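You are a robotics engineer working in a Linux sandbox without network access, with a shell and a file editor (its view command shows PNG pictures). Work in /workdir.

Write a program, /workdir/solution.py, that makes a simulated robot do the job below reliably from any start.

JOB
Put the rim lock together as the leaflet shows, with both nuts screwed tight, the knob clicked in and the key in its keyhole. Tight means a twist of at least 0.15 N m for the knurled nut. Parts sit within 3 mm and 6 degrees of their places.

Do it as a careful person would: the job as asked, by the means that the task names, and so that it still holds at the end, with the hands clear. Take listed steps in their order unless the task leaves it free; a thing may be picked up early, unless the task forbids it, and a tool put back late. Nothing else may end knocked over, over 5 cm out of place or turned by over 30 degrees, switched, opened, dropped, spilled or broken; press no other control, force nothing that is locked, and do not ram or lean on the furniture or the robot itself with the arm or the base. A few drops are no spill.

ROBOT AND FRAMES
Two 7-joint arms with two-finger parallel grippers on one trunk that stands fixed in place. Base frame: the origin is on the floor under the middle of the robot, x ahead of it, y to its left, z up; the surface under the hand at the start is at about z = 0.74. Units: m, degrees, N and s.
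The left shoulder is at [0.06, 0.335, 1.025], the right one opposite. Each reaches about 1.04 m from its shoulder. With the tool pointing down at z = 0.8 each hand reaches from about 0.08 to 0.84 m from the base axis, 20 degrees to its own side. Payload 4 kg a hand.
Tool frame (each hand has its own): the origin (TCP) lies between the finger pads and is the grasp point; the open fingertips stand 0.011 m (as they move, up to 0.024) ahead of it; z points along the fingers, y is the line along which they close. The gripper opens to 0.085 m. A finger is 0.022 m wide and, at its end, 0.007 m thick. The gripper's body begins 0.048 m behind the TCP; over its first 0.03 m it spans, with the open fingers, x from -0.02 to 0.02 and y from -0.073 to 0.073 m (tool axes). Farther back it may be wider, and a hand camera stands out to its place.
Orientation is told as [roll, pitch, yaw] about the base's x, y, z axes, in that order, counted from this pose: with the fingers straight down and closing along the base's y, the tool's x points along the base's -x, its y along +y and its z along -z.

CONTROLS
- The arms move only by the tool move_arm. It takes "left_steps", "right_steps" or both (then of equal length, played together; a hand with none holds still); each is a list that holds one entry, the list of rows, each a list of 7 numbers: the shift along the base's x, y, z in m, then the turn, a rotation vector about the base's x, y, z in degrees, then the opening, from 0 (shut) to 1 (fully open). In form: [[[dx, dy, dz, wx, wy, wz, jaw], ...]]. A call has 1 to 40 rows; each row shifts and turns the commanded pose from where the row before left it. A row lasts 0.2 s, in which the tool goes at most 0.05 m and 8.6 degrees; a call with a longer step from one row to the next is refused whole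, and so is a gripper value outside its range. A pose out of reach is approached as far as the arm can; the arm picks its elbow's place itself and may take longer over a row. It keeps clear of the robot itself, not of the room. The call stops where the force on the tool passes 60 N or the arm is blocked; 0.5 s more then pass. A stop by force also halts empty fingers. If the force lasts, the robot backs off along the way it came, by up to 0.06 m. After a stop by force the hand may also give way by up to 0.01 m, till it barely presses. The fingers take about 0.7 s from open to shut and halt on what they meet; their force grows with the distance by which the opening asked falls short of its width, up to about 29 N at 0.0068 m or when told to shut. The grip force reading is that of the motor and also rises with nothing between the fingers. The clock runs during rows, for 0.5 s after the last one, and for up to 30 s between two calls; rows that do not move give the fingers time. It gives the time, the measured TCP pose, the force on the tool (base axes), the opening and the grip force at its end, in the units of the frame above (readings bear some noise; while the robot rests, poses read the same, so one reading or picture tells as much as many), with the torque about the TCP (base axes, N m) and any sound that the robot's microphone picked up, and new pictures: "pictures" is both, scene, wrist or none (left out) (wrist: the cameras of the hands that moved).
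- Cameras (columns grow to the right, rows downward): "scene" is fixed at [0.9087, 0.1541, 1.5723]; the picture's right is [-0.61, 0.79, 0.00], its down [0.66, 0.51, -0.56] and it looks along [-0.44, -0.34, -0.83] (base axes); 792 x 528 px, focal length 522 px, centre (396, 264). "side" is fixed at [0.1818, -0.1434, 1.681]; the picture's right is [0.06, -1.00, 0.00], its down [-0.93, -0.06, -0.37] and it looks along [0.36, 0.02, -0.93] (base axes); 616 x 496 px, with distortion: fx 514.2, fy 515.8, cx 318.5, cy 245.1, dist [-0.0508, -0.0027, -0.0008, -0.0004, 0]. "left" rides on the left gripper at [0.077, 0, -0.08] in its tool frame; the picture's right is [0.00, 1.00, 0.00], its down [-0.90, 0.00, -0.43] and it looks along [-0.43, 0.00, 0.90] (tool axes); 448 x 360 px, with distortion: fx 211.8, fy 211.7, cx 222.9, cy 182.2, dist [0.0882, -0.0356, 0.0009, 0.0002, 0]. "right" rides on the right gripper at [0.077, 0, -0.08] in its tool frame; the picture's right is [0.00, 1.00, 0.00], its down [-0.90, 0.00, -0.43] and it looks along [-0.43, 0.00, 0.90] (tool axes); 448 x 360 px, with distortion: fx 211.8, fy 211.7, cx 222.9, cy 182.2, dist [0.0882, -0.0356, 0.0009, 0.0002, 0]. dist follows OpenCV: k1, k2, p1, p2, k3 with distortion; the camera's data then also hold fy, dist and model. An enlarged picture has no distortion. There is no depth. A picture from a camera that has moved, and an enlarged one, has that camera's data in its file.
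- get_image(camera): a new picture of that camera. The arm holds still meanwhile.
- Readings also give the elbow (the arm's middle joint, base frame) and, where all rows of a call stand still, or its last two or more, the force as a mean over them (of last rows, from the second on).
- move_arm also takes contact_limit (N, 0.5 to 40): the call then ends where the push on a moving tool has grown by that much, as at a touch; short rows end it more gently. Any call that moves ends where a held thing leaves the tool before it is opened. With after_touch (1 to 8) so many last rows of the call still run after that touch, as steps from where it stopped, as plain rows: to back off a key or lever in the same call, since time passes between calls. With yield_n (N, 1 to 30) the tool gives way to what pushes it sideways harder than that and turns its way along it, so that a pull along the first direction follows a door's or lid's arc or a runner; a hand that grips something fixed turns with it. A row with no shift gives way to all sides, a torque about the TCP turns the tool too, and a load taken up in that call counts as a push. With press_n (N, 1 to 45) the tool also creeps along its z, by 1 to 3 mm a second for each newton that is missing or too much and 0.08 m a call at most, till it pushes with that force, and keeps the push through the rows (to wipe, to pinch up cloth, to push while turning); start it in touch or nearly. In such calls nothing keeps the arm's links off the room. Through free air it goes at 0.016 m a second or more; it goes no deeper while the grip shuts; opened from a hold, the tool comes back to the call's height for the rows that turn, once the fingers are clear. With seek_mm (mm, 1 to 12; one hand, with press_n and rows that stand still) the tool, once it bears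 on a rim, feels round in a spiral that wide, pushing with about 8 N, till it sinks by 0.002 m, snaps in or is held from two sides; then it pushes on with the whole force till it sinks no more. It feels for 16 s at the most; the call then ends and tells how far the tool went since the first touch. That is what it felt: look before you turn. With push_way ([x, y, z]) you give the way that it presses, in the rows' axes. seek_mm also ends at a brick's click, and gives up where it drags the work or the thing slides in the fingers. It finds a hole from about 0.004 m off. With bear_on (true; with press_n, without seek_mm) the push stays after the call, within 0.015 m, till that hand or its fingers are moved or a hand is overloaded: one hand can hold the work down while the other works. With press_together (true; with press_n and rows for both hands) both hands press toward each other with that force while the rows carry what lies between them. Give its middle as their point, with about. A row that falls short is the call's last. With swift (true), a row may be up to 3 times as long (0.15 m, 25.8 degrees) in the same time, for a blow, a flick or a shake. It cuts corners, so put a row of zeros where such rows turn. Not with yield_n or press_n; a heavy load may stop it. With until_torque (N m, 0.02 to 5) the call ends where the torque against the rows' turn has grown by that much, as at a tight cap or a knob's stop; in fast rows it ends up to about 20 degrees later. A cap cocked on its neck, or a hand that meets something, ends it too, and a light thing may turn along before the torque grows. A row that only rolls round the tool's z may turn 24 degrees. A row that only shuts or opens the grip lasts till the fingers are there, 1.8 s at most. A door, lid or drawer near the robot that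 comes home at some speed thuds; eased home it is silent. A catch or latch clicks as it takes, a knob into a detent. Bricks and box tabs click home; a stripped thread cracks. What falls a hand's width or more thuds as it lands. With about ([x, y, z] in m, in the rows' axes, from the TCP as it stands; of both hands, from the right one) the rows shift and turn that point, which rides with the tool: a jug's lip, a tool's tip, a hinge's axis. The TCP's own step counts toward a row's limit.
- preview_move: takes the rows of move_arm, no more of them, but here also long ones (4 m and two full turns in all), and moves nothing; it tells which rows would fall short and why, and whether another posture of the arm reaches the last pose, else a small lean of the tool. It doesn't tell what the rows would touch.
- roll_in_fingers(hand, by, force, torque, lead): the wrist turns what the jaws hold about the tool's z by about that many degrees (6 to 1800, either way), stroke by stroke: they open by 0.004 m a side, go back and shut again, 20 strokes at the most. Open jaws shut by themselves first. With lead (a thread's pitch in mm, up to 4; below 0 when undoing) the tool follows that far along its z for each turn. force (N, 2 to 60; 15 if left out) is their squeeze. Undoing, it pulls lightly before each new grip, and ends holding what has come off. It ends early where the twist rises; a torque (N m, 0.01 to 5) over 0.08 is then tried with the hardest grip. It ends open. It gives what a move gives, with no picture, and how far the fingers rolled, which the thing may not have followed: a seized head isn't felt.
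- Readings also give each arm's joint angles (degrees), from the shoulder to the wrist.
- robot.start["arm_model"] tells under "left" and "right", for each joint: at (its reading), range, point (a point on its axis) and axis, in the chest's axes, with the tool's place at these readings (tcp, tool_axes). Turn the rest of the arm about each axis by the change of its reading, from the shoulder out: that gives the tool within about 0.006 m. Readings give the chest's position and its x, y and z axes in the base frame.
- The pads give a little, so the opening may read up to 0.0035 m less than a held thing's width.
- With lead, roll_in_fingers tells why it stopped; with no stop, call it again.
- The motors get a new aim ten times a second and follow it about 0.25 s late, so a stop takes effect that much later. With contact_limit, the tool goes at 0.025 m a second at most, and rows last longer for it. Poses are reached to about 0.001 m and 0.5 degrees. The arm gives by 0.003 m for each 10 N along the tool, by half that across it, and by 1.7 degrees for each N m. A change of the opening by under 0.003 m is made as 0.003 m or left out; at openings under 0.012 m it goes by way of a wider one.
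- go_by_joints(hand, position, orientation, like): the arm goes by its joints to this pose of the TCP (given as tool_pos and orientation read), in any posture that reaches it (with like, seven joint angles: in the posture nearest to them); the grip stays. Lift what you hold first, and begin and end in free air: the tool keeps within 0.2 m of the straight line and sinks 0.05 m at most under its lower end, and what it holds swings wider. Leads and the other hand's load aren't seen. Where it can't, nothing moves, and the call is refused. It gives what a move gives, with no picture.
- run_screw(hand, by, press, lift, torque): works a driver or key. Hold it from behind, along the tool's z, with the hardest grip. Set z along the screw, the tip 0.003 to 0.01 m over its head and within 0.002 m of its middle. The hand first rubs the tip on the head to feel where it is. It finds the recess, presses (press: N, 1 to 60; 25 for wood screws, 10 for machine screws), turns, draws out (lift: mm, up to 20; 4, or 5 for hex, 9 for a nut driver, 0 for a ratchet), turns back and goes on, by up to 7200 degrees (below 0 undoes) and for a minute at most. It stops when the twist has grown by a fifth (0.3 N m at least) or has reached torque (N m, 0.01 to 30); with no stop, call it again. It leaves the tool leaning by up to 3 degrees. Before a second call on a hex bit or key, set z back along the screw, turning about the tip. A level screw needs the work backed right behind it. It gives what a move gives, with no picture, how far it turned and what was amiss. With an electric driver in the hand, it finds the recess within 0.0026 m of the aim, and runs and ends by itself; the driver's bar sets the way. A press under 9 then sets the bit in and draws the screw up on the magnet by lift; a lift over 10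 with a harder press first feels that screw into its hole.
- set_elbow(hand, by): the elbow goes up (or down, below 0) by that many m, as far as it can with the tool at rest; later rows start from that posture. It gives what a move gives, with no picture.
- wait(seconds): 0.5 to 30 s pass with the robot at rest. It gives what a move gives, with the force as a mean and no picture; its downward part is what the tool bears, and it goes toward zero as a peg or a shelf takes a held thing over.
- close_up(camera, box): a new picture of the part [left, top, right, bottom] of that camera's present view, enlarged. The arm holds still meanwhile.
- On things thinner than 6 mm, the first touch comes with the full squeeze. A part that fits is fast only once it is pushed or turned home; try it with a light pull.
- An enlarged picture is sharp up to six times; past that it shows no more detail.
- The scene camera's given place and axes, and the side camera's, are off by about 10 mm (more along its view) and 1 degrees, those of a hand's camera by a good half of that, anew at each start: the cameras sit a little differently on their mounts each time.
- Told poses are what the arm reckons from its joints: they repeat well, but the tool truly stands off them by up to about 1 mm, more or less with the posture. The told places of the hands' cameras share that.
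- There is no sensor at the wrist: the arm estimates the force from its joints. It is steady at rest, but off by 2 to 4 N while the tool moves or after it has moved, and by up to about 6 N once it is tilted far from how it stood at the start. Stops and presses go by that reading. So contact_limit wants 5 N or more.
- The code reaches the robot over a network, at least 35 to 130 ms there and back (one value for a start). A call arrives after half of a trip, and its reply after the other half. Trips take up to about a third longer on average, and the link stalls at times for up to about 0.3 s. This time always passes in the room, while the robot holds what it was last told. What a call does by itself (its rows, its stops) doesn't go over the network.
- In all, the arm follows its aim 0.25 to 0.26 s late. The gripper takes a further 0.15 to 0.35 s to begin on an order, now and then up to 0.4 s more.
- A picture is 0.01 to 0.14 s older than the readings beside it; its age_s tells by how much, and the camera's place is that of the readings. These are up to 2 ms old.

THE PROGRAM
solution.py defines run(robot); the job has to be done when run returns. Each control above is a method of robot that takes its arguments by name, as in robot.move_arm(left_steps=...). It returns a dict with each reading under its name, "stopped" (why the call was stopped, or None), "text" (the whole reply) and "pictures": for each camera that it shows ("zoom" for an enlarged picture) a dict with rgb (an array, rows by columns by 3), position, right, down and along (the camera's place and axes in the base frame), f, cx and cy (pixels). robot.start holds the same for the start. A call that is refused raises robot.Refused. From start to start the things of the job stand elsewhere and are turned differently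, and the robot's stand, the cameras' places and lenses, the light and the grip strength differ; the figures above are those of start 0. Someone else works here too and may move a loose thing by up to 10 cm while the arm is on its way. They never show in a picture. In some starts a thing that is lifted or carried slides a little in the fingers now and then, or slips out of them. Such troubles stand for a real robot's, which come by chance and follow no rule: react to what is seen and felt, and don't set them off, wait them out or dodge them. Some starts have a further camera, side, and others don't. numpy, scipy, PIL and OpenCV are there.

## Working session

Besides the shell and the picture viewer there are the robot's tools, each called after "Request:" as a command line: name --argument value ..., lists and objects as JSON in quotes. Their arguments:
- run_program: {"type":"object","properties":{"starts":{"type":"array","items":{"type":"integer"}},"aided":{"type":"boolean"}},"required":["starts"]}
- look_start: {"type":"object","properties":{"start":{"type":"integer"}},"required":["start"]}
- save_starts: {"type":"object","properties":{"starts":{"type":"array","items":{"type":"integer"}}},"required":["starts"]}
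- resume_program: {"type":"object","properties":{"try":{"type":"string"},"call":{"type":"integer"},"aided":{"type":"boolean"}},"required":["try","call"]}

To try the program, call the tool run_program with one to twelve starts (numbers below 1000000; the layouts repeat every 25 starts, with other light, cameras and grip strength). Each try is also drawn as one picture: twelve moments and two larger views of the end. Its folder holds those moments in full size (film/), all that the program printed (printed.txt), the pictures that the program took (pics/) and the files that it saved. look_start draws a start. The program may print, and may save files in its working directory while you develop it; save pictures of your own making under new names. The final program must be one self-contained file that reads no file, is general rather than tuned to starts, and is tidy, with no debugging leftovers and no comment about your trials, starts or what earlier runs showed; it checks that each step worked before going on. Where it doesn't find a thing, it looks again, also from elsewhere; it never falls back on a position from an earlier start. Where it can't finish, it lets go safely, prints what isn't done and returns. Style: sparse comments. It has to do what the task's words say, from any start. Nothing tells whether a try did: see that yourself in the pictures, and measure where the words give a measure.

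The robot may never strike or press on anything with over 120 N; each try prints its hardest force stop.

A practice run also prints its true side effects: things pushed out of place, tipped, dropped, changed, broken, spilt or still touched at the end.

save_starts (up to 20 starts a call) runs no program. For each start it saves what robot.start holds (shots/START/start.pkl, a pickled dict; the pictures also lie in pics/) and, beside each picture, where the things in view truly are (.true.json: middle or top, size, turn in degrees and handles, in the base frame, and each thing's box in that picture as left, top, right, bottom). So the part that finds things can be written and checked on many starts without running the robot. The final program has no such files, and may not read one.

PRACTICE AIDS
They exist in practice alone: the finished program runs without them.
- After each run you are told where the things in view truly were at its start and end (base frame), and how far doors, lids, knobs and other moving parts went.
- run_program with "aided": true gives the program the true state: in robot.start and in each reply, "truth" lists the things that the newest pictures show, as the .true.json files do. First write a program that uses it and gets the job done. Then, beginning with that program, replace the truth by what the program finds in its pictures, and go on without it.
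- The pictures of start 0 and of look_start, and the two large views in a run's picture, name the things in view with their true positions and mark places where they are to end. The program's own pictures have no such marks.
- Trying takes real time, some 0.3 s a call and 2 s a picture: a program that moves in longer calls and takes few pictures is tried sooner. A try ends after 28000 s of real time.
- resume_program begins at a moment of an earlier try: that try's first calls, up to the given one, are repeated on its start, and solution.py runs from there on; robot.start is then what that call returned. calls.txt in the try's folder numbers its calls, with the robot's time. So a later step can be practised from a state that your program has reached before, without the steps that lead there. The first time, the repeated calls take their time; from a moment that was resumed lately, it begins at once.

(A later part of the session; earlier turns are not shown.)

Request:
run_program --starts '[37,38,39,40,41,42,43,44]' --aided true

```text
start 37: the program ran to its end; ended at 1254 s after 643 calls; force stops 0; side effects: none; picture: runs/035_start37/film.png
truly, at the start (base frame, m): latch bolt middle [0.721, -0.078, 0.747], turned 77.0 degrees; latch spring middle [0.503, -0.055, 0.745], turned 159.0 degrees; follower middle [0.726, 0.033, 0.75], turned 173.0 degrees; dead bolt middle [0.447, 0.047, 0.747], turned 178.0 degrees; brass lever middle [0.569, 0.201, 0.759], turned -90.0 degrees; blued lever middle [0.607, 0.201, 0.759], turned -90.0 degrees; lock cover middle [0.445, 0.161, 0.747], turned 148.0 degrees; door key middle [0.633, -0.183, 0.784], turned -90.0 degrees; knurled nut middle [0.48, -0.201, 0.746], turned -124.0 degrees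; knurled nut middle [0.535, -0.141, 0.748], turned 76.0 degrees; door knob middle [0.421, -0.08, 0.755], turned -116.0 degrees; oak peg middle [0.47, 0.333, 0.767], turned -90.0 degrees; door board middle [0.562, 0.37, 0.781], turned -90.0 degrees; oak peg middle [0.47, 0.371, 0.767], turned -90.0 degrees; door board middle [0.602, 0.37, 0.781], turned -90.0 degrees; oak peg middle [0.47, 0.409, 0.767], turned -90.0 degrees
truly, at the end (base frame, m): latch bolt middle [0.633, -0.014, 0.762], turned -90.0 degrees; latch spring middle [0.634, 0.065, 0.76], turned 90.0 degrees; follower middle [0.613, 0.034, 0.762], turned -90.0 degrees; dead bolt middle [0.583, -0.023, 0.762], turned -90.0 degrees; brass lever middle [0.584, -0.004, 0.762], turned -90.0 degrees; blued lever middle [0.584, -0.003, 0.766], turned -90.0 degrees; lock cover middle [0.607, 0.011, 0.783], turned -90.0 degrees; door key middle [0.605, -0.005, 0.788], turned -91.0 degrees; knurled nut middle [0.573, 0.068, 0.784], turned -118.0 degrees; knurled nut middle [0.609, -0.048, 0.784], turned 52.0 degrees; door knob middle [0.609, 0.034, 0.796], turned -90.0 degrees; door stile middle [0.427, 0.69, 0.76], turned -90.0 degrees; oak peg middle [0.47, 0.409, 0.767], turned -90.0 degrees; door stile middle [0.487, 0.69, 0.76], turned -90.0 degrees; oak peg middle [0.47, 0.371, 0.767], turned -90.0 degrees; setting plate middle [0.544, -0.65, 0.761], turned -90.0 degrees
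The lock is assembled.

start 38: the program ran to its end; ended at 1276 s after 707 calls; force stops 0; side effects: none; picture: runs/035_start38/film.png
truly, at the start (base frame, m): latch bolt middle [0.509, -0.061, 0.747], turned 89.0 degrees; latch spring middle [0.388, -0.013, 0.745], turned 88.0 degrees; follower middle [0.715, 0.062, 0.75], turned 62.0 degrees; dead bolt middle [0.487, -0.198, 0.747], turned 179.0 degrees; brass lever middle [0.57, 0.2, 0.759], turned -90.0 degrees; blued lever middle [0.608, 0.2, 0.759], turned -90.0 degrees; lock cover middle [0.447, 0.119, 0.747], turned 9.0 degrees; door key middle [0.633, -0.184, 0.784], turned -90.0 degrees; knurled nut middle [0.726, -0.157, 0.746], turned 171.0 degrees; knurled nut middle [0.444, -0.059, 0.746], turned -128.0 degrees; door knob middle [0.719, -0.08, 0.755], turned 176.0 degrees; oak peg middle [0.47, 0.333, 0.767], turned -90.0 degrees; door board middle [0.562, 0.37, 0.781], turned -90.0 degrees; oak peg middle [0.47, 0.371, 0.767], turned -90.0 degrees; door board middle [0.602, 0.37, 0.781], turned -90.0 degrees; oak peg middle [0.47, 0.409, 0.767], turned -90.0 degrees
truly, at the end (base frame, m): latch bolt middle [0.632, -0.015, 0.762], turned -90.0 degrees; latch spring middle [0.634, 0.065, 0.76], turned 90.0 degrees; follower middle [0.614, 0.034, 0.762], turned -89.0 degrees; dead bolt middle [0.583, -0.023, 0.762], turned -90.0 degrees; brass lever middle [0.584, -0.004, 0.762], turned -90.0 degrees; blued lever middle [0.584, -0.004, 0.766], turned -90.0 degrees; lock cover middle [0.607, 0.009, 0.783], turned -90.0 degrees; door key middle [0.606, -0.006, 0.788], turned -90.0 degrees; knurled nut middle [0.609, -0.048, 0.784], turned 154.0 degrees; knurled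 nut middle [0.573, 0.068, 0.784], turned -138.0 degrees; door knob middle [0.609, 0.034, 0.796], turned -179.0 degrees; door stile middle [0.427, 0.69, 0.76], turned -90.0 degrees; oak peg middle [0.47, 0.409, 0.767], turned -90.0 degrees; door stile middle [0.487, 0.69, 0.76], turned -90.0 degrees; oak peg middle [0.47, 0.371, 0.767], turned -90.0 degrees; setting plate middle [0.544, -0.65, 0.761], turned -90.0 degrees
The lock is assembled.

start 39: the program ran to its end; ended at 1503 s after 802 calls; force stops 0; side effects: none; picture: runs/035_start39/film.png
truly, at the start (base frame, m): latch bolt middle [0.42, -0.08, 0.747], turned -100.0 degrees; latch spring middle [0.761, 0.243, 0.745], turned -123.0 degrees; follower middle [0.547, 0.002, 0.75], turned -3.0 degrees; dead bolt middle [0.49, -0.018, 0.747], turned -104.0 degrees; brass lever middle [0.619, 0.251, 0.759], turned -90.0 degrees; blued lever middle [0.657, 0.251, 0.759], turned -90.0 degrees; lock cover middle [0.506, 0.113, 0.747], turned 167.0 degrees; door key middle [0.683, -0.133, 0.784], turned -90.0 degrees; knurled nut middle [0.529, -0.128, 0.746], turned -16.0 degrees; knurled nut middle [0.764, 0.121, 0.746], turned 155.0 degrees; door knob middle [0.689, -0.024, 0.764], turned 74.0 degrees; oak peg middle [0.52, 0.383, 0.767], turned -90.0 degrees; oak peg middle [0.52, 0.421, 0.767], turned -90.0 degrees; door board middle [0.612, 0.42, 0.781], turned -90.0 degrees; oak peg middle [0.52, 0.459, 0.767], turned -90.0 degrees; door board middle [0.652, 0.42, 0.781], turned -90.0 degrees
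truly, at the end (base frame, m): latch bolt middle [0.682, 0.036, 0.762], turned -90.0 degrees; latch spring middle [0.683, 0.116, 0.76], turned -90.0 degrees; follower middle [0.664, 0.084, 0.762], turned -91.0 degrees; dead bolt middle [0.633, 0.027, 0.762], turned -90.0 degrees; brass lever middle [0.633, 0.047, 0.762], turned -90.0 degrees; blued lever middle [0.634, 0.047, 0.766], turned -90.0 degrees; lock cover middle [0.656, 0.06, 0.783], turned -90.0 degrees; door key middle [0.656, 0.044, 0.788], turned -90.0 degrees; knurled nut middle [0.623, 0.118, 0.784], turned -19.0 degrees; knurled nut middle [0.659, 0.002, 0.784], turned 150.0 degrees; door knob middle [0.659, 0.084, 0.796], turned 89.0 degrees; oak peg middle [0.52, 0.459, 0.767], turned -90.0 degrees; oak peg middle [0.52, 0.421, 0.767], turned -90.0 degrees; oak peg middle [0.52, 0.383, 0.767], turned -90.0 degrees; door stile middle [0.477, 0.74, 0.76], turned -90.0 degrees; setting plate middle [0.594, -0.6, 0.761], turned -90.0 degrees
The lock is assembled.

start 40: the program ran to its end; ended at 1655 s after 918 calls; force stops 0; side effects: none; picture: runs/035_start40/film.png
truly, at the start (base frame, m): latch bolt middle [0.459, -0.172, 0.747], turned -100.0 degrees; latch spring middle [0.377, 0.154, 0.745], turned -30.0 degrees; follower middle [0.566, 0.017, 0.748], turned -10.0 degrees; dead bolt middle [0.335, -0.183, 0.747], turned -102.0 degrees; brass lever middle [0.52, 0.1, 0.759], turned -90.0 degrees; blued lever middle [0.558, 0.1, 0.759], turned -90.0 degrees; lock cover middle [0.406, 0.012, 0.747], turned 121.0 degrees; door key middle [0.583, -0.284, 0.784], turned -90.0 degrees; knurled nut middle [0.622, 0.017, 0.746], turned 118.0 degrees; knurled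 nut middle [0.409, -0.265, 0.746], turned -1.0 degrees; door knob middle [0.691, -0.084, 0.776], turned -172.0 degrees; oak peg middle [0.42, 0.233, 0.767], turned -90.0 degrees; door board middle [0.512, 0.27, 0.781], turned -90.0 degrees; oak peg middle [0.42, 0.271, 0.767], turned -90.0 degrees; door board middle [0.552, 0.27, 0.781], turned -90.0 degrees; oak peg middle [0.42, 0.309, 0.767], turned -90.0 degrees
truly, at the end (base frame, m): latch bolt middle [0.582, -0.114, 0.762], turned -90.0 degrees; latch spring middle [0.584, -0.034, 0.76], turned -90.0 degrees; follower middle [0.564, -0.066, 0.762], turned -90.0 degrees; dead bolt middle [0.533, -0.123, 0.762], turned -90.0 degrees; brass lever middle [0.533, -0.103, 0.762], turned -90.0 degrees; blued lever middle [0.534, -0.104, 0.766], turned -90.0 degrees; lock cover middle [0.557, -0.09, 0.783], turned -90.0 degrees; door key middle [0.556, -0.107, 0.788], turned -89.0 degrees; knurled nut middle [0.559, -0.148, 0.784], turned 54.0 degrees; knurled nut middle [0.523, -0.032, 0.784], turned -8.0 degrees; door knob middle [0.559, -0.066, 0.796], turned -90.0 degrees; door stile middle [0.377, 0.59, 0.76], turned -90.0 degrees; door stile middle [0.437, 0.59, 0.76], turned -90.0 degrees; oak peg middle [0.42, 0.309, 0.767], turned -90.0 degrees; oak peg middle [0.42, 0.271, 0.767], turned -90.0 degrees; door board middle [0.512, 0.27, 0.781], turned -90.0 degrees
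The lock is assembled.

start 41: the program ran to its end; ended at 1278 s after 677 calls; force stops 0; side effects: none; picture: runs/035_start41/film.png
truly, at the start (base frame, m): latch bolt middle [0.561, -0.051, 0.747], turned 90.0 degrees; latch spring middle [0.808, 0.011, 0.745], turned -61.0 degrees; follower middle [0.615, -0.193, 0.758], turned -178.0 degrees; dead bolt middle [0.768, -0.089, 0.747], turned 119.0 degrees; brass lever middle [0.619, 0.151, 0.759], turned -90.0 degrees; blued lever middle [0.657, 0.151, 0.759], turned -90.0 degrees; lock cover middle [0.488, 0.172, 0.747], turned -161.0 degrees; door key middle [0.683, -0.233, 0.784], turned -90.0 degrees; knurled nut middle [0.791, -0.179, 0.746], turned 142.0 degrees; knurled nut middle [0.47, -0.242, 0.746], turned -12.0 degrees; door knob middle [0.474, -0.124, 0.755], turned -88.0 degrees; oak peg middle [0.52, 0.283, 0.767], turned -90.0 degrees; oak peg middle [0.52, 0.321, 0.767], turned -90.0 degrees; oak peg middle [0.52, 0.359, 0.767], turned -90.0 degrees; door board middle [0.612, 0.32, 0.781], turned -90.0 degrees; door board middle [0.652, 0.32, 0.781], turned -90.0 degrees
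truly, at the end (base frame, m): latch bolt middle [0.682, -0.063, 0.762], turned -90.0 degrees; latch spring middle [0.684, 0.016, 0.76], turned -90.0 degrees; follower middle [0.664, -0.015, 0.762], turned -89.0 degrees; dead bolt middle [0.634, -0.073, 0.762], turned -90.0 degrees; brass lever middle [0.634, -0.053, 0.762], turned -90.0 degrees; blued lever middle [0.633, -0.053, 0.766], turned -90.0 degrees; lock cover middle [0.656, -0.039, 0.783], turned -90.0 degrees; door key middle [0.656, -0.055, 0.788], turned -90.0 degrees; knurled nut middle [0.659, -0.098, 0.784], turned 178.0 degrees; knurled nut middle [0.623, 0.018, 0.784], turned -23.0 degrees; door knob middle [0.659, -0.016, 0.796], turned -89.0 degrees; door stile middle [0.477, 0.64, 0.76], turned -90.0 degrees; door stile middle [0.537, 0.64, 0.76], turned -90.0 degrees; oak peg middle [0.52, 0.359, 0.767], turned -90.0 degrees; oak peg middle [0.52, 0.321, 0.767], turned -90.0 degrees; setting plate middle [0.594, -0.7, 0.761], turned -90.0 degrees
The lock is assembled.

start 42: the program ran to its end; ended at 1459 s after 798 calls; force stops 0; side effects: none; picture: runs/035_start42/film.png
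truly, at the start (base frame, m): latch bolt middle [0.502, 0.056, 0.747], turned -84.0 degrees; latch spring middle [0.734, 0.159, 0.745], turned -50.0 degrees; follower middle [0.727, 0.284, 0.75], turned -112.0 degrees; dead bolt middle [0.462, -0.155, 0.747], turned 3.0 degrees; brass lever middle [0.57, 0.25, 0.759], turned -90.0 degrees; blued lever middle [0.608, 0.25, 0.759], turned -90.0 degrees; lock cover middle [0.446, 0.262, 0.747], turned -5.0 degrees; door key middle [0.633, -0.134, 0.784], turned -90.0 degrees; knurled nut middle [0.452, 0.051, 0.746], turned -155.0 degrees; knurled nut middle [0.684, -0.056, 0.746], turned 9.0 degrees; door knob middle [0.417, 0.119, 0.755], turned 173.0 degrees; oak peg middle [0.47, 0.383, 0.767], turned -90.0 degrees; oak peg middle [0.47, 0.421, 0.767], turned -90.0 degrees; oak peg middle [0.47, 0.459, 0.767], turned -90.0 degrees; door board middle [0.562, 0.42, 0.781], turned -90.0 degrees; door board middle [0.602, 0.42, 0.781], turned -90.0 degrees
truly, at the end (base frame, m): latch bolt middle [0.632, 0.036, 0.762], turned -90.0 degrees; latch spring middle [0.634, 0.115, 0.76], turned -90.0 degrees; follower middle [0.614, 0.084, 0.762], turned -89.0 degrees; dead bolt middle [0.583, 0.027, 0.762], turned -90.0 degrees; brass lever middle [0.584, 0.046, 0.762], turned -90.0 degrees; blued lever middle [0.584, 0.046, 0.766], turned -90.0 degrees; lock cover middle [0.607, 0.059, 0.783], turned -90.0 degrees; door key middle [0.606, 0.043, 0.788], turned -90.0 degrees; knurled nut middle [0.609, 0.002, 0.784], turned 156.0 degrees; knurled nut middle [0.573, 0.118, 0.784], turned -17.0 degrees; door knob middle [0.609, 0.084, 0.796], turned -89.0 degrees; oak peg middle [0.47, 0.459, 0.767], turned -90.0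 degrees; oak peg middle [0.47, 0.421, 0.767], turned -90.0 degrees; oak peg middle [0.47, 0.383, 0.767], turned -90.0 degrees; door stile middle [0.427, 0.74, 0.76], turned -90.0 degrees; setting plate middle [0.544, -0.6, 0.761], turned -90.0 degrees
The lock is assembled.

start 43: the program ran to its end; ended at 1376 s after 747 calls; force stops 0; side effects: none; picture: runs/035_start43/film.png
truly, at the start (base frame, m): latch bolt middle [0.449, -0.167, 0.747], turned 68.0 degrees; latch spring middle [0.691, -0.087, 0.745], turned 10.0 degrees; follower middle [0.584, 0.104, 0.76], turned 39.0 degrees; dead bolt middle [0.337, -0.192, 0.747], turned 75.0 degrees; brass lever middle [0.519, 0.101, 0.759], turned -90.0 degrees; blued lever middle [0.557, 0.101, 0.759], turned -90.0 degrees; lock cover middle [0.381, 0.047, 0.747], turned 59.0 degrees; door key middle [0.583, -0.283, 0.784], turned -90.0 degrees; knurled nut middle [0.535, -0.313, 0.75], turned -111.0 degrees; knurled nut middle [0.685, -0.133, 0.746], turned -83.0 degrees; door knob middle [0.65, -0.29, 0.755], turned 91.0 degrees; oak peg middle [0.42, 0.233, 0.767], turned -90.0 degrees; door board middle [0.512, 0.27, 0.781], turned -90.0 degrees; oak peg middle [0.42, 0.271, 0.767], turned -90.0 degrees; door board middle [0.552, 0.27, 0.781], turned -90.0 degrees; oak peg middle [0.42, 0.309, 0.767], turned -90.0 degrees
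truly, at the end (base frame, m): latch bolt middle [0.582, -0.114, 0.762], turned -90.0 degrees; latch spring middle [0.585, -0.034, 0.76], turned -90.0 degrees; follower middle [0.564, -0.066, 0.762], turned -89.0 degrees; dead bolt middle [0.533, -0.123, 0.762], turned -90.0 degrees; brass lever middle [0.533, -0.103, 0.762], turned -90.0 degrees; blued lever middle [0.534, -0.104, 0.766], turned -90.0 degrees; lock cover middle [0.558, -0.09, 0.783], turned -90.0 degrees; door key middle [0.556, -0.106, 0.788], turned -90.0 degrees; knurled nut middle [0.559, -0.148, 0.784], turned -57.0 degrees; knurled nut middle [0.523, -0.032, 0.784], turned -97.0 degrees; door knob middle [0.559, -0.066, 0.796], turned 91.0 degrees; door stile middle [0.377, 0.59, 0.76], turned -90.0 degrees; door stile middle [0.437, 0.59, 0.76], turned -90.0 degrees; oak peg middle [0.42, 0.309, 0.767], turned -90.0 degrees; setting plate middle [0.494, -0.75, 0.761], turned -90.0 degrees; oak peg middle [0.42, 0.271, 0.767], turned -90.0 degrees
The lock is assembled.

start 44: the program ran to its end; ended at 1321 s after 704 calls; force stops 0; side effects: none; picture: runs/035_start44/film.png
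truly, at the start (base frame, m): latch bolt middle [0.415, -0.252, 0.747], turned -100.0 degrees; latch spring middle [0.388, -0.098, 0.745], turned 143.0 degrees; follower middle [0.344, -0.043, 0.75], turned -103.0 degrees; dead bolt middle [0.343, -0.18, 0.747], turned -74.0 degrees; brass lever middle [0.519, 0.101, 0.759], turned -90.0 degrees; blued lever middle [0.557, 0.101, 0.759], turned -90.0 degrees; lock cover middle [0.393, 0.109, 0.747], turned 90.0 degrees; door key middle [0.583, -0.283, 0.784], turned -90.0 degrees; knurled nut middle [0.46, -0.013, 0.746], turned 126.0 degrees; knurled nut middle [0.688, -0.03, 0.746], turned 88.0 degrees; door knob middle [0.676, -0.147, 0.755], turned 178.0 degrees; oak peg middle [0.42, 0.233, 0.767], turned -90.0 degrees; door board middle [0.512, 0.27, 0.781], turned -90.0 degrees; oak peg middle [0.42, 0.271, 0.767], turned -90.0 degrees; door board middle [0.552, 0.27, 0.781], turned -90.0 degrees; oak peg middle [0.42, 0.309, 0.767], turned -90.0 degrees
truly, at the end (base frame, m): latch bolt middle [0.582, -0.114, 0.762], turned -90.0 degrees; latch spring middle [0.585, -0.034, 0.76], turned 90.0 degrees; follower middle [0.564, -0.066, 0.762], turned -90.0 degrees; dead bolt middle [0.533, -0.123, 0.762], turned -90.0 degrees; brass lever middle [0.533, -0.103, 0.762], turned -90.0 degrees; blued lever middle [0.533, -0.103, 0.766], turned -90.0 degrees; lock cover middle [0.557, -0.089, 0.783], turned -90.0 degrees; door key middle [0.556, -0.105, 0.788], turned -90.0 degrees; knurled nut middle [0.523, -0.032, 0.784], turned 107.0 degrees; knurled nut middle [0.559, -0.148, 0.784], turned 55.0 degrees; door knob middle [0.559, -0.066, 0.796], turned 89.0 degrees; door stile middle [0.377, 0.59,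 0.76], turned -90.0 degrees; door stile middle [0.437, 0.59, 0.76], turned -90.0 degrees; oak peg middle [0.42, 0.309, 0.767], turned -90.0 degrees; setting plate middle [0.494, -0.75, 0.761], turned -90.0 degrees; oak peg middle [0.42, 0.271, 0.767], turned -90.0 degrees
The lock is assembled.
```

```bash
cd /workdir && for d in runs/035*; do echo "== $d"; grep "!!\|DRAG\|TAKE OUT\|STAND UP\|ASIDE\|PASS\|SOUND\|mounts" $d/log.txt | cut -c1-200; grep -c "torque asked" $d/log.txt; done
```

```text
== runs/035_start37
  14  mounts [ -6.17  -6.35   3.23   0.08  -0.02  -0.12  -0.86  -1.1  -11.72  -0.03  -0.56   0.12] [0.35 0.52 0.3  0.36 0.39 0.19 0.28 0.78 0.21 0.47] case [606.88   9.6  740.1 ] -90.11723209920183 0.
  97    SOUND 593 heard: snap
 104 !! The lock is assembled.
2
== runs/035_start38
  13  mounts [ -2.31  -0.36   3.47  -0.64  -0.33   0.35  -2.43 -11.79  -8.21  -0.12  -0.29  -0.36] [0.67 0.44 0.27 0.27 0.39 0.35 0.61 0.47 0.43 0.17] case [607.16   9.95 739.92] -89.95147161406354 0.
  84 !! Trying again: the knurled nut slipped out of the fingers.
  92 ASIDE door knob right 0.5 open 44.0 53.0 tilts 11 9 skew 0 tip [-13.93   1.67  55.98] to [ 100.01 -150.01   15.12] [ 0.94 -0.11  0.31]
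 101    SOUND 648 heard: snap
 110 !! The lock is assembled.
2
== runs/035_start39
  13  mounts [-0.7  -5.42  7.82 -0.03  0.19 -0.4   0.29 -7.88 -6.16 -0.46 -0.15 -0.83] [0.24 0.2  0.16 0.44 0.34 0.21 0.25 0.47 0.35 0.38] case [657.25  60.09 739.84] -90.098291615072 0.03530094786532
  81 ASIDE door knob right 2.0 open 44.0 53.0 tilts 3 18 skew 0 tip [-15.35  -0.77  55.2 ] to [-199.99 -150.01   22.2 ] [0.95 0.05 0.31]
  83 !! Trying again: the latch bolt is not where it was.
 103 !! Trying again: the follower slipped out of the fingers.
 118 ASIDE follower right 9.9 open 17.8 26.8 tilts 45 45 skew 0 tip [ 3.09 -1.33  9.83] to [ 200.01 -210.     10.14] [0. 0. 1.]
 141 ASIDE knurled nut left 0.6 open 25.2 34.2 tilts 9 9 skew 0 tip [0.2  0.48 5.22] to [ -60.  -130.     6.6] [0. 0. 1.]
 153    SOUND 738 heard: snap
 161 !! The lock is assembled.
2
== runs/035_start40
  14  mounts [ 0.48 -2.27  4.55  0.33  0.08 -0.05 -4.36 -0.58  0.98 -0.05 -0.02  0.1 ] [0.37 0.43 0.31 0.32 0.36 1.04 1.77 0.9  0.56 1.11] case [557.28 -90.19 739.82] -90.03189499709089 0.045897963519
  84 ASIDE follower left 9.2 open 17.8 26.8 tilts 45 45 skew 0 tip [ 3.27 -0.75  9.82] to [  60.   -129.99   10.39] [0. 0. 1.]
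 119 PASS door knob right 7.4 open 10.7 19.7 tilts 6 55 skew 0 tip [ 0.49  0.18 14.28] to [ 100.04 -149.94   91.98] [-0.87  0.16 -0.46]
 119 PASS door knob left 0.1 open 44.0 53.0 tilts 93 0 skew 0 tip [14.25  5.31 53.26] to [ 100.01 -149.99   15.92] [-0.89 -0.33  0.31]
 130    SOUND 667 heard: snap
 148 !! Trying again: the door key does not go in.
 160 !! The lock is assembled.
2
== runs/035_start41
  13  mounts [-1.86 -1.6   5.89  0.01  0.02  0.16 -1.95  3.74  3.47 -0.56  0.74  0.54] [0.69 0.61 0.6  0.3  0.47 0.28 0.26 0.6  0.51 0.59] case [656.85 -39.28 739.88] -89.81538614614175 0.016607642683
  70 ASIDE dead bolt left 4.8 open 19.6 25.6 tilts 27 27 skew 0 tip [31.01  0.    6.14] to [ -40.   -170.      7.17] [0. 0. 1.]
  87 ASIDE knurled nut right 0.9 open 25.2 34.2 tilts 9 9 skew 0 tip [-0.32  0.41  5.22] to [ 180.   -130.      6.61] [0. 0. 1.]
  98    SOUND 627 heard: snap
 105 !! The lock is assembled.
2
== runs/035_start42
  13  mounts [ 0.59 -1.78  1.36 -0.07  0.2   0.1  -4.83 -3.35  0.76 -0.42 -0.26 -0.18] [0.75 0.63 0.42 0.41 0.42 0.49 0.27 0.62 0.2  0.6 ] case [607.87  59.96 739.86] -89.91360852748393 0.040631601843
 146    SOUND 687 heard: snap
 157 STAND UP right 1.2 tilts 9 9
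 161 !! The lock is assembled.
2
== runs/035_start43
  13  mounts [-1.68 -0.96  3.29 -0.28  0.03 -0.13 -0.47  3.86 -4.15  0.09  0.06 -0.04] [0.24 0.37 0.48 0.29 0.43 0.3  0.32 0.47 0.35 0.66] case [557.38 -89.55 739.96] -89.9348430577985 0.0389669718196
  62 !! Trying again: the latch spring slipped out of the fingers.
 197    SOUND 698 heard: snap
 204 !! The lock is assembled.
2
== runs/035_start44
  13  mounts [ 2.8  -2.4   2.27 -0.09 -0.91  0.1  -1.48 -0.63 18.42 -0.44 -0.42 -0.33] [0.28 0.27 0.37 0.48 0.54 0.29 0.35 0.52 0.27 0.62] case [557.08 -89.26 739.96] -89.96317653835332 0.044066041197
  82 !! Trying again: the knurled nut is not where it was.
 102 ASIDE door knob right 0.7 open 44.0 53.0 tilts 10 9 skew 0 tip [-14.1   -0.15  55.97] to [ 240.   -149.99   15.15] [0.95 0.01 0.31]
 111    SOUND 651 heard: snap
 119 !! The lock is assembled.
2
```

```bash
cd /workdir && awk '/SAVE door key/{f=1} f' runs/035_start40/log.txt | cut -c1-200 | grep -v "slid \|trim\|stopped:" | head -150; grep -n "cal right" runs/035_start40/log.txt
```

```text
 130 == SAVE door key call 670 clock 1235.0 1268.1
 133  inspect door key 0.65 [194.22  25.63  43.58] moved [-1.14  0.46  0.46] up [0.07 0.01 1.  ] fall -24.0
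 133       [v088 inspect door key] ERR [-0.23 -0.41 -0.49] tilt 4/4 yaw 90/-90
 133       [v089 inspect door key] ERR [-0.23 -0.41 -0.49] tilt 4/4 yaw 90/-90
 133  misfit door key [178.22  26.63  -4.09] 179.6
 133 PLAN door key right 0.7 open 4.3 13.3 tilts 5 9 skew 0 tip [-1.15  0.   52.62] to [16.   -1.   47.67] [0. 0. 1.]
 133  hover 0.64 [ 1.2  -0.42  0.12] 0.5
 133       [v090 hover door key] ERR [ 0.97 -0.83 -0.37] tilt 4/4 yaw 89/-90
 133  closed 4.4 4.3 [-0.41  0.07  0.29  0.14  0.05  0.  ]
 134  case 0.64 [ 1.27 -0.21  0.27  0.06 -0.05 -0.22]
 134       [v091 held door key] ERR tool [0.46 0.15 0.  ] tilt 1/0 yaw -92/90
 134  case 0.68 [-1.28 -0.12 -0.32  0.01  0.01  0.1 ]
 135    slid2 0.44 [ 0.53  0.16 -0.18] [-0.19 -0.26  1.38] 0.9
 135    slid2 0.49 [ 0.7   0.19 -1.07] [-0.28 -0.11  2.68] 1.8
 135    slid2 0.39 [ 0.53  0.28 -1.47] [ -3.03  -0.82 -12.1 ] 4.3
 135       [v092 side door key] ERR tool [ 1.29 -0.46 -0.19] tilt 1/0 yaw -93/90
 135  held 0.45 doubt [ 0.7   0.19 -1.07] [-0.28 -0.11  2.68]
 136  case 0.56 [-0.37  0.13  0.04  0.03 -0.03  0.05]
 136       [v093 held door key] ERR tool [ 1.26 -0.43 -0.81] tilt 1/1 yaw -87/92
 136  case 0.67 [-0.78 -0.28 -0.29 -0.01  0.    0.05]
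 137    slid2 0.48 [-0.12 -0.22  0.03] [ 0.46 -0.24 -1.98] 1.2
 137    slid2 0.51 [-0.1   0.2  -0.13] [ 0.41 -0.46 -3.74] 1.7
 137    slid2 0.48 [-0.19  0.15  0.49] [ 0.47 -0.24 -3.79] 1.7
 137       [v094 side door key] ERR tool [ 1.6  -0.3   0.95] tilt 1/1 yaw -88/92
 137  held 0.48 doubt [-0.12 -0.22  0.03] [ 0.46 -0.24 -1.98]
 137  down True short 21.47 miss [-0.51 -0.78] F [-2.9  0.5  1.6]
 137  case 0.67 [ 0.63 -0.12 -0.2   0.03 -0.04 -0.02]
 137       [v095 held door key] ERR tool [ 1.52  0.26 -0.94] tilt 1/1 yaw -91/90
 138  case 0.68 [-1.64  0.   -0.09  0.    0.03  0.07]
 138    slid2 0.49 [ 0.19  0.1  -0.12] [-0.17 -0.1   0.38] 0.4
 138    slid2 0.5 [ 0.26  0.44 -0.42] [ 0.17 -0.27 -2.82] 1.6
 138    slid2 0.47 [ 0.38  0.22 -0.41] [-0.21 -0.14  0.67] 0.7
 138       [v096 side door key] ERR tool [1.95 0.18 0.09] tilt 1/1 yaw -91/90
 138  held 0.49 doubt [ 0.19  0.1  -0.12] [-0.17 -0.1   0.38]
 139  case 0.58 [-0.01  0.32  0.17  0.02 -0.01 -0.02]
 139       [v097 held door key] ERR tool [ 1.66 -0.05 -0.92] tilt 1/1 yaw -89/91
 139  held 0.52  [-0.07  0.31  0.14] [ 0.04 -0.51 -1.  ]
 139  down True short 21.74 miss [-0.62 -0.4 ] F [-1.3 -0.3  0.9]
 139  case 0.63 [-0.22 -0.02  0.08  0.01 -0.03  0.02]
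 139       [v098 held door key] ERR tool [ 0.74  0.04 -1.19] tilt 1/1 yaw -91/90
 140  case 0.68 [-1.33 -0.41 -0.54 -0.02  0.03  0.09]
 140    slid2 0.48 [ 0.13  0.05 -0.16] [-0.18  0.59  0.88] 0.8
 140    slid2 0.48 [0.09 0.2  0.33] [ 0.47  0.59 -3.08] 1.6
 140    slid2 0.49 [ 0.15  0.17 -0.47] [ 0.45  0.58 -3.2 ] 1.5
 140       [v099 side door key] ERR tool [ 1.51 -0.39 -0.23] tilt 1/1 yaw -91/90
 140  held 0.48 doubt [ 0.13  0.05 -0.16] [-0.18  0.59  0.88]
 141  case 0.59 [ 0.09 -0.18 -0.08 -0.01 -0.03  0.02]
 141       [v100 held door key] ERR tool [ 1.39 -0.13 -1.3 ] tilt 1/0 yaw -91/91
 141  held 0.5  [-0.23 -0.13  0.05] [-0.16 -0.79  1.34]
 141  down True short 21.94 miss [-0.07  0.21] F [-2.8  0.2  1.7]
 141  case 0.66 [ 0.05  0.12 -0.01  0.04  0.03 -0.03]
 141       [v101 held door key] ERR tool [ 1.57 -0.6  -0.79] tilt 0/1 yaw -90/92
 142  case 0.69 [-1.46 -0.57 -0.22 -0.03  0.03  0.07]
 142    slid2 0.49 [ 0.33 -0.08 -0.17] [ 0.04  0.65 -0.42] 0.9
 142    slid2 0.46 [ 0.33 -0.18 -0.3 ] [-0.61  0.4  -7.51] 2.4
 142    slid2 0.49 [ 0.42 -0.08 -0.37] [ 0.03  0.7  -0.56] 1.1
 142       [v102 side door key] ERR tool [1.99 0.14 0.9 ] tilt 1/1 yaw -90/92
 142  held 0.49 doubt [ 0.33 -0.08 -0.17] [ 0.04  0.65 -0.42]
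 143  case 0.61 [ 0.24 -0.29  0.07 -0.01 -0.02  0.03]
 143       [v103 held door key] ERR tool [ 1.76  0.45 -0.98] tilt 0/0 yaw -90/92
 143  held 0.48  [-0.12  0.08  0.02] [ 0.14 -0.5  -0.36]
 143  down True short 22.01 miss [ 0.88 -0.28] F [-3.5 -0.8  1.8]
 144  case 0.67 [-0.09  0.11 -0.03 -0.01 -0.01 -0.04]
 144       [v104 held door key] ERR tool [ 1.08  0.15 -1.59] tilt 1/1 yaw -90/91
 144  case 0.67 [-1.75 -0.24 -0.32 -0.03  0.07  0.03]
 145    slid2 0.5 [ 0.19  0.04 -0.11] [-0.12  0.39  0.29] 0.5
 145    slid2 0.5 [ 0.22  0.02 -0.21] [-0.13  0.4   0.44] 0.6
 145    slid2 0.5 [ 0.3   0.02 -0.26] [-0.13  0.38  0.44] 0.7
 145       [v105 side door key] ERR tool [ 2.05 -0.38 -0.22] tilt 1/1 yaw -91/91
 145  held 0.5 doubt [ 0.19  0.04 -0.11] [-0.12  0.39  0.29]
 145  case 0.6 [ 0.15  0.08 -0.05 -0.   -0.01  0.  ]
 145       [v106 held door key] ERR tool [ 1.14 -0.38 -0.94] tilt 1/1 yaw -89/91
 145  held 0.58  [-0.08  0.03  0.02] [ 0.43 -0.35 -1.77]
 145  down True short 22.05 miss [0.94 0.07] F [-1.9 -0.8  0.3]
 146  case 0.67 [-0.06 -0.06 -0.03 -0.02  0.    0.04]
 146       [v107 held door key] ERR tool [ 1.26 -0.2  -0.86] tilt 0/1 yaw -91/90
 146  case 0.68 [-1.5  -0.16 -0.32 -0.    0.07 -0.02]
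 147    slid2 0.53 [ 0.13  0.15 -0.06] [-0.38  0.42  1.03] 0.8
 147    slid2 0.49 [ 0.15  0.29 -0.22] [ 0.2   0.35 -3.07] 1.4
 147    slid2 0.49 [ 0.15  0.31 -0.24] [ 0.2   0.35 -3.12] 1.4
 147       [v108 side door key] ERR tool [ 2.2  -0.61 -0.1 ] tilt 1/1 yaw -91/90
 147  held 0.53 doubt [ 0.13  0.15 -0.06] [-0.38  0.42  1.03]
 147  case 0.65 [-0.53  0.09  0.05 -0.   -0.05  0.02]
 147       [v109 held door key] ERR tool [ 1.88 -0.24 -1.29] tilt 0/1 yaw -89/91
 147  held 0.55  [-0.1  -0.1   0.01] [ 0.3  -0.26 -1.02]
 147  down True short 21.87 miss [-0.15 -0.06] F [-2.1  0.8  1.9]
 148       [v110 held door key] ERR tool [-1.1   0.68 -1.66] tilt 5/5 yaw 89/-91
 148  held 0.42 doubt [-0.13  0.01 -0.11] [-0.02  0.78  0.29]
 148 !! Trying again: the door key does not go in.
 148 == SAVE door key call 824 clock 1475.5 1508.1
 150  inspect door key 0.65 [194.63  27.42  43.98] moved [ 0.18 -0.8  -1.08] up [-0.08  0.01  1.  ] fall -23.6
 150       [v111 inspect door key] ERR [ 0.56 -0.82 -0.09] tilt 5/5 yaw -90/-90
 150       [v112 inspect door key] ERR [ 0.56 -0.82 -0.09] tilt 5/5 yaw -90/-90
 150  misfit door key [178.63  28.42  -3.69] 4.8
 150 PLAN door key right 0.7 open 4.3 13.3 tilts 14 9 skew 0 tip [-1.15  0.   52.62] to [16.   -1.   47.67] [0. 0. 1.]
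 150  hover 0.66 [-0.48  0.39 -0.02] 0.5
 150       [v113 hover door key] ERR [ 0.08 -0.43 -0.12] tilt 5/5 yaw -90/-90
 150  closed 4.4 4.3 [-0.03 -0.26  0.89 -0.15 -0.12  0.05]
 151  case 0.79 [ 0.64  0.84  0.36  0.1  -0.05 -0.22]
 151       [v114 held door key] ERR tool [-0.89  1.34 -0.71] tilt 0/0 yaw -90/-90
 151  case 0.68 [-0.35 -1.11 -0.41  0.02 -0.01  0.13]
 152    slid2 0.6 [-0.07  0.12 -0.23] [-0.21 -0.27  0.56] 0.5
 152    slid2 0.59 [-0.02  0.2  -0.61] [0.15 0.14 1.26] 1.0
 152    slid2 0.56 [-0.33  0.09 -0.99] [-0.55  0.68  3.29] 1.8
 152       [v115 side door key] ERR tool [ 1.18 -0.24  0.27] tilt 0/0 yaw -91/-90
 152  held 0.6 doubt [-0.07  0.12 -0.23] [-0.21 -0.27  0.56]
 153  case 0.76 [ 0.26 -0.22 -0.09  0.05 -0.02 -0.02]
 153       [v116 held door key] ERR tool [-0.04  1.1  -0.5 ] tilt 1/0 yaw -91/-90
 153  held 0.72  [0.66 0.05 0.17] [-0.13  1.25  0.36]
 153  down True short 21.33 miss [0.82 0.07] F [-3.5 -0.2  1.2]
 153  case 0.78 [-0.11  0.07  0.15  0.03 -0.03  0.02]
 153       [v117 held door key] ERR tool [-0.37  1.16 -1.03] tilt 2/1 yaw -90/-89
 154  case 0.69 [-0.95 -1.23 -0.49 -0.02  0.04  0.07]
 154    slid2 0.65 [-0.73 -0.02 -0.05] [ 0.34 -1.42  0.39] 1.7
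 154    slid2 0.6 [-0.58  0.31 -0.3 ] [ 1.49 -1.09 -2.9 ] 1.8
 154    slid2 0.58 [-0.99 -0.22 -0.07] [-0.83 -0.84 -2.37] 1.9
 154       [v118 side door key] ERR tool [ 0.94 -0.83  0.93] tilt 2/1 yaw -91/-89
 154  held 0.65 doubt [-0.73 -0.02 -0.05] [ 0.34 -1.42  0.39]
 155  case 0.77 [ 0.17 -0.22  0.02 -0.03 -0.01  0.03]
 155       [v119 held door key] ERR tool [-0.09  0.69 -0.39] tilt 1/0 yaw -90/-89
 155  held 0.58  [0.71 0.17 0.16] [0.03 1.5  0.04]
 155  down True short 20.84 miss [0.08 0.5 ] F [-3.6  1.2  1.3]
 155  case 0.82 [-0.29  0.24 -0.16  0.03  0.01 -0.  ]
 155       [v120 held door key] ERR tool [-0.36  0.09 -0.7 ] tilt 2/1 yaw -90/-89
 156  case 0.69 [-0.89 -1.12 -0.34 -0.03  0.02  0.08]
 156    slid2 0.59 [-0.66  0.04 -0.35] [ 0.01 -1.13  0.21] 1.5
 156    slid2 0.6 [-0.53 -0.22 -0.83] [-0.11 -1.13  0.56] 1.7
 156    slid2 0.58 [-0.5  -0.48 -1.06] [-1.26 -1.11  3.67] 2.2
 156       [v121 side door key] ERR tool [ 0.78 -0.33  0.36] tilt 1/1 yaw -90/-89
 156  held 0.59 doubt [-0.66  0.04 -0.35] [ 0.01 -1.13  0.21]
 157  case 0.79 [ 0.01 -0.42 -0.05 -0.02 -0.01 -0.03]
 157       [v122 held door key] ERR tool [-0.78  0.81 -0.58] tilt 0/1 yaw -90/-89
 157  case 0.69 [-0.75 -0.62 -0.24 -0.01  0.03  0.1 ]
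 158    slid2 0.54 [ 0.01  0.05 -0.04] [-0.03 -0.03 -0.3 ] 0.2
 158    slid2 0.53 [0.03 0.33 0.16] [ 1.08  0.1  -3.4 ] 1.5
 158    slid2 0.54 [-0.23  0.23  0.58] [ 0.41 -0.13 -1.63] 0.9
 158       [v123 side door key] ERR tool [ 1.1  -0.28  0.84] tilt 0/1 yaw -90/-89
 158  held 0.54 doubt [ 0.01  0.05 -0.04] [-0.03 -0.03 -0.3 ]
 158  down True short 0.40 miss [-0.04  0.36] F [-2.9 -0.5  2.7]
 159  case 0.65 [-0.25  0.51  0.42 -0.02 -0.02 -0.11]
 159  case 0.64 [ 1.02  0.22 -0.52  0.08 -0.06 -0.29]
 160       [v124 seated door key] ERR [ 0.91  0.4  -0.39] tilt 0/0 yaw -89/-89
 160       [v125 seated door key] ERR [ 0.91  0.4  -0.39] tilt 0/0 yaw -89/-89
 160  misfit door key [0.43 0.67 0.11] 1.1
 160  seated 0.48
 160 !! The lock is assembled.
7:   9  cal right 0.62 [552.8  -92.66 740.81] -90.05 0.6
8:  10  cal right 0.62 [562.12 -88.92 744.15] -89.97 0.32
9:  12  cal right 0.64 [560.74 -90.51 740.06] -90.16 0.14
10:  13  cal right 0.7 [559.09 -86.25 740.29] -90.14 0.24
11:  14  cal right 0.64 [554.2  -88.78 739.01] -89.96 0.28
```

```bash
cd /workdir && sed -n '/slipped out/,/SAVE latch bolt/p' runs/035_start43/log.txt | cut -c1-200 | head -90; sed -n '260,400p' src/i_bench.py
```

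```text
  62 !! Trying again: the latch spring slipped out of the fingers.
  62 == SAVE latch spring call 140 clock 82.5 204.4
  65        0 0 [0.09 0.09] 0.11
  67        0 1 [0.14 0.1 ] 0.17
  68        22 0 [0.13 0.12] 0.14
  69        22 1 [0.09 0.14] 0.21
  81        ransack 56 [0.18 0.17 0.16]
  88  inspect latch spring 0.28 [-33.35  62.74  45.68] moved [-38.38  14.04  40.29] up [-0.34 -0.24  0.91] fall 0.0
  88       [v010 inspect latch spring] ERR [-15.95 -80.12  40.68] tilt 25/62 yaw -14/-147
  88       [v011 inspect latch spring] ERR [-15.95 -80.12  40.68] tilt 25/62 yaw -14/-147
  94        0 0 [0.1  0.08] 0.12
  96        0 1 [0.06 0.11] 0.13
  99        22 0 [0.1  0.11] 0.14
 101        22 1 [0.16 0.08] 0.19
 120        ransack 56 [0.13 0.13 0.13]
 130  inspect latch spring 0.16 [-60.2   53.36  52.19] moved [-9.41 26.84  6.49] up [-0.04  0.01  1.  ] fall 0.0
 130       [v012 inspect latch spring] ERR [-25.36 -53.27  47.17] tilt 3/62 yaw 106/-147
 130       [v013 inspect latch spring] ERR [-25.36 -53.27  47.17] tilt 3/62 yaw 106/-147
 131  check follower 0.58 [1.03 0.49 0.2 ]
 131  check blued lever 0.75 [ 0.63  0.68 -0.03]
 131  check knurled nut 0.71 [ 0.38 -0.29 -0.24]
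 132        0 0 [0.11 0.04 0.1  0.06] 0.11
 132        0 1 [0.   0.   0.03 0.  ] 0.03
 133        0 2 [0.09 0.05 0.11 0.07] 0.11
 133        22 0 [0.31 0.07 0.07 0.07] 0.31
 133        22 1 [0.   0.07 0.08 0.07] 0.08
 134        22 2 [0.2  0.07 0.05 0.  ] 0.35
 134  found knurled nut 0.31 [-181.76   32.13   42.07] up [-0.33  0.01 -0.94]
 137        0 0 [0.51 0.11 0.1  0.18] 0.63
 137  found latch spring 0.63 [-113.95   79.25    3.97] up [-0.71  0.7  -0.01]
 142  inspect latch spring 0.65 [-114.15   79.28    4.91] moved [0.03 0.2  0.94] up [-0.69  0.72 -0.  ] fall 0.0
 142       [v016 inspect latch spring] ERR [ 0.53  0.69 -0.1 ] tilt 90/62 yaw 124/-147
 142       [v017 inspect latch spring] ERR [ 0.53  0.69 -0.1 ] tilt 90/62 yaw 124/-147
 142  misfit latch spring [-30.17  52.18 -14.64] 56.5
 142 PLAN latch spring right 2.4 open 10.0 16.0 tilts 0 1 skew 0 tip [ 1.93 -2.01 -0.  ] to [-53.8   27.14  23.94] [-0.71  0.71 -0.  ]
 142  hover 0.68 [-0.58 -0.45  0.02] 0.0
 142       [v018 hover latch spring] ERR [-0.05  0.24 -0.08] tilt 90/62 yaw 124/-147
 142  closed 9.7 10.0 [-0.54 -0.37  0.99  0.21  0.19  0.14]
 143    slid 0.67 [-0.38 -0.2  -0.12] [0.02 0.01 0.12] 0.5
 143    slid 0.67 [-0.11 -0.21 -0.52] [ 0.27 -0.04  0.18] 0.6
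 143    slid 0.67 [-0.22 -0.2  -0.36] [ 1.75 -0.06  0.13] 0.7
 143  case 0.75 [-0.37 -0.22  0.41  0.09  0.1  -0.09]
 143       [v019 held latch spring] ERR tool [-0.17 -0.13 -0.44] tilt 90/69 yaw 180/-90
 143  held 0.67  [-0.38 -0.2  -0.12] [0.02 0.01 0.12]
 143    trim [-0.3  -0.25  0.  ]
 143    slid 0.6 [-0.03 -0.01  0.01] [0.   0.08 0.09] 0.1
 143    slid 0.61 [-0.07 -0.01  0.07] [0.19 0.08 0.12] 0.1
 143    slid 0.61 [-0.25 -0.01  0.34] [1.14 0.09 0.13] 0.6
 143  case 0.72 [-0.83 -0.16  0.74  0.05  0.09  0.07]
 143       [v020 held latch spring] ERR tool [-0.15 -0.16  0.17] tilt 90/70 yaw -180/-90
 143  held 0.6  [-0.03 -0.01  0.01] [0.   0.08 0.09]
 143    trim [ 0.16  0.6  -0.  ]
 143  down False short 0.33 miss [-0.05  0.6 ] F [0.9 1.7 1. ]
 143  case 0.71 [-0.3  -0.1   0.61  0.08  0.09 -0.02]
 145       [v021 seated latch spring] ERR [-0.02  0.96 -0.42] tilt 90/105 yaw -126/-90
 145  misfit latch spring [-0.83  0.58  0.06] 0.3
 145  seated 0.67
 145 == SAVE latch bolt call 206 clock 82.5 342.6

    def close_looks(self, part, margin, earlier=()):
        """Two near views of the part from unlike directions."""
        views, arms = [], self.arms
        for _ in range(2):
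            arm = self.go_to_see([option for arm in arms for option in self.outlooks(
                arm, part.shape, part.T, self.near(part, part.T), 0.16 + part.shape.radius, (0, 15, 28, 40),
                [*earlier, *views], part.T[:3, 1] * (part is self.key))])
            views.append(arm.photo(around(part.points, margin), 3))
            arms = [arm]
        return views

    def identify(self, part, views, thorough):
        """The pose of the part in these near views, and how well they bear it out."""
        def better(best, rivals):
            rival = likeliest(rivals, best)
            return rival if rival[1] > best[1] + 0.03 else best

        def refit(T, spread=(1, 1, 1, 4, 4, 4)):
            return self.judge(part, T, views, spread, rounds=4)

        model, region, others = part.shape, around(part.points, 0.025), self.near(part, part.T)
        guesses = leaning(model, part.T)
        if part is self.key and np.linalg.norm(part.centre - self.spot(*KEYHOLE)) < 0.07:
            guesses += [self.case @ part.goal @ A for A in part.strays]
        best = better(refit(part.T, (2, 2, 2, 5, 5, 5)), [refit(T, (2, 2, 2, 5, 5, 5)) for T in guesses])
        if best[1] < 0.55 or best[0][2, :3] @ part.rests[0] < 0.9 and not part.rolls:
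            found, _ = self.search(part, Chart(views, region, 0.8 * MM, others, self.blinds), 2, 0.65)
            best = better(best, [refit(found)])
        best = better(best, [refit(best[0] @ A) for A in part.alikes])
        if best[1] < (0.55 if thorough else 0.36):
            found, _ = self.ransack(part, Chart(views, region, 1.25 * MM, others, self.blinds))
            best = better(best, [refit(found)])
        if abs(self.terrain.fall(apply(best[0], model.points[:800]))) < 6 * MM:
            settled = refit(self.terrain.rest(model, best[0]), (1, 1, 0.3, 1.5, 1.5, 1.5))
            best = settled if settled[1] > best[1] - 0.06 else best
        return best

    def inspect(self, part):
        """Measures how the part lies, with more views if in doubt; false if it is not about where it was."""
        views = []
        for again in False, True:
            self.map()
            guess = part.centre
            views += self.close_looks(part, 12 * MM * (1 + again), views)
            self.map(part)
            part.T, score = self.identify(part, views, again)
            LOG(' inspect',part.name,round(score,2),apply(inv(self.case),part.centre)*1e3,'moved',(part.centre-guess)*1e3,'up',part.T[2,:3],'fall %.1f'%(self.terrain.fall(part.points)*1e3))  # dev
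            for v in views[-2:]:DUMP('inspect '+part.name,v,self,guess=guess)  # dev
            if score < 0.27 or score > 0.48 and np.linalg.norm(part.centre - guess) < 12 * MM:
                break
        return score > 0.4

    def locate(self, part):
        """Looks where the part was last, then around there, then everywhere."""
        if part.T is not None:
            part.last = part.centre * [1, 1, 0] + UP * BENCH
        for attempt in range(6):
            if part.T is not None:
                guess = part.centre
                if self.inspect(part):
                    return self.map()
                part.misses.append(guess)
            part.T = None
            if attempt in (0, 2, 3) and part.last is not None:
                shifts = np.array([[1], [-1]]) * (0.07 * X if attempt == 2 else 0.04 * Y)
                views = [self.overlook(part.last + shift, 0.36, 0.17, 4) for shift in shifts]
                self.survey(views, around(part.last, 0.11 if attempt == 2 else 0.18), part, propped=attempt == 2)
            elif attempt < 5:
                self.survey(self.sweep(attempt), wanted=part)
        raise Trouble(f'the {part.name} was not found')
```

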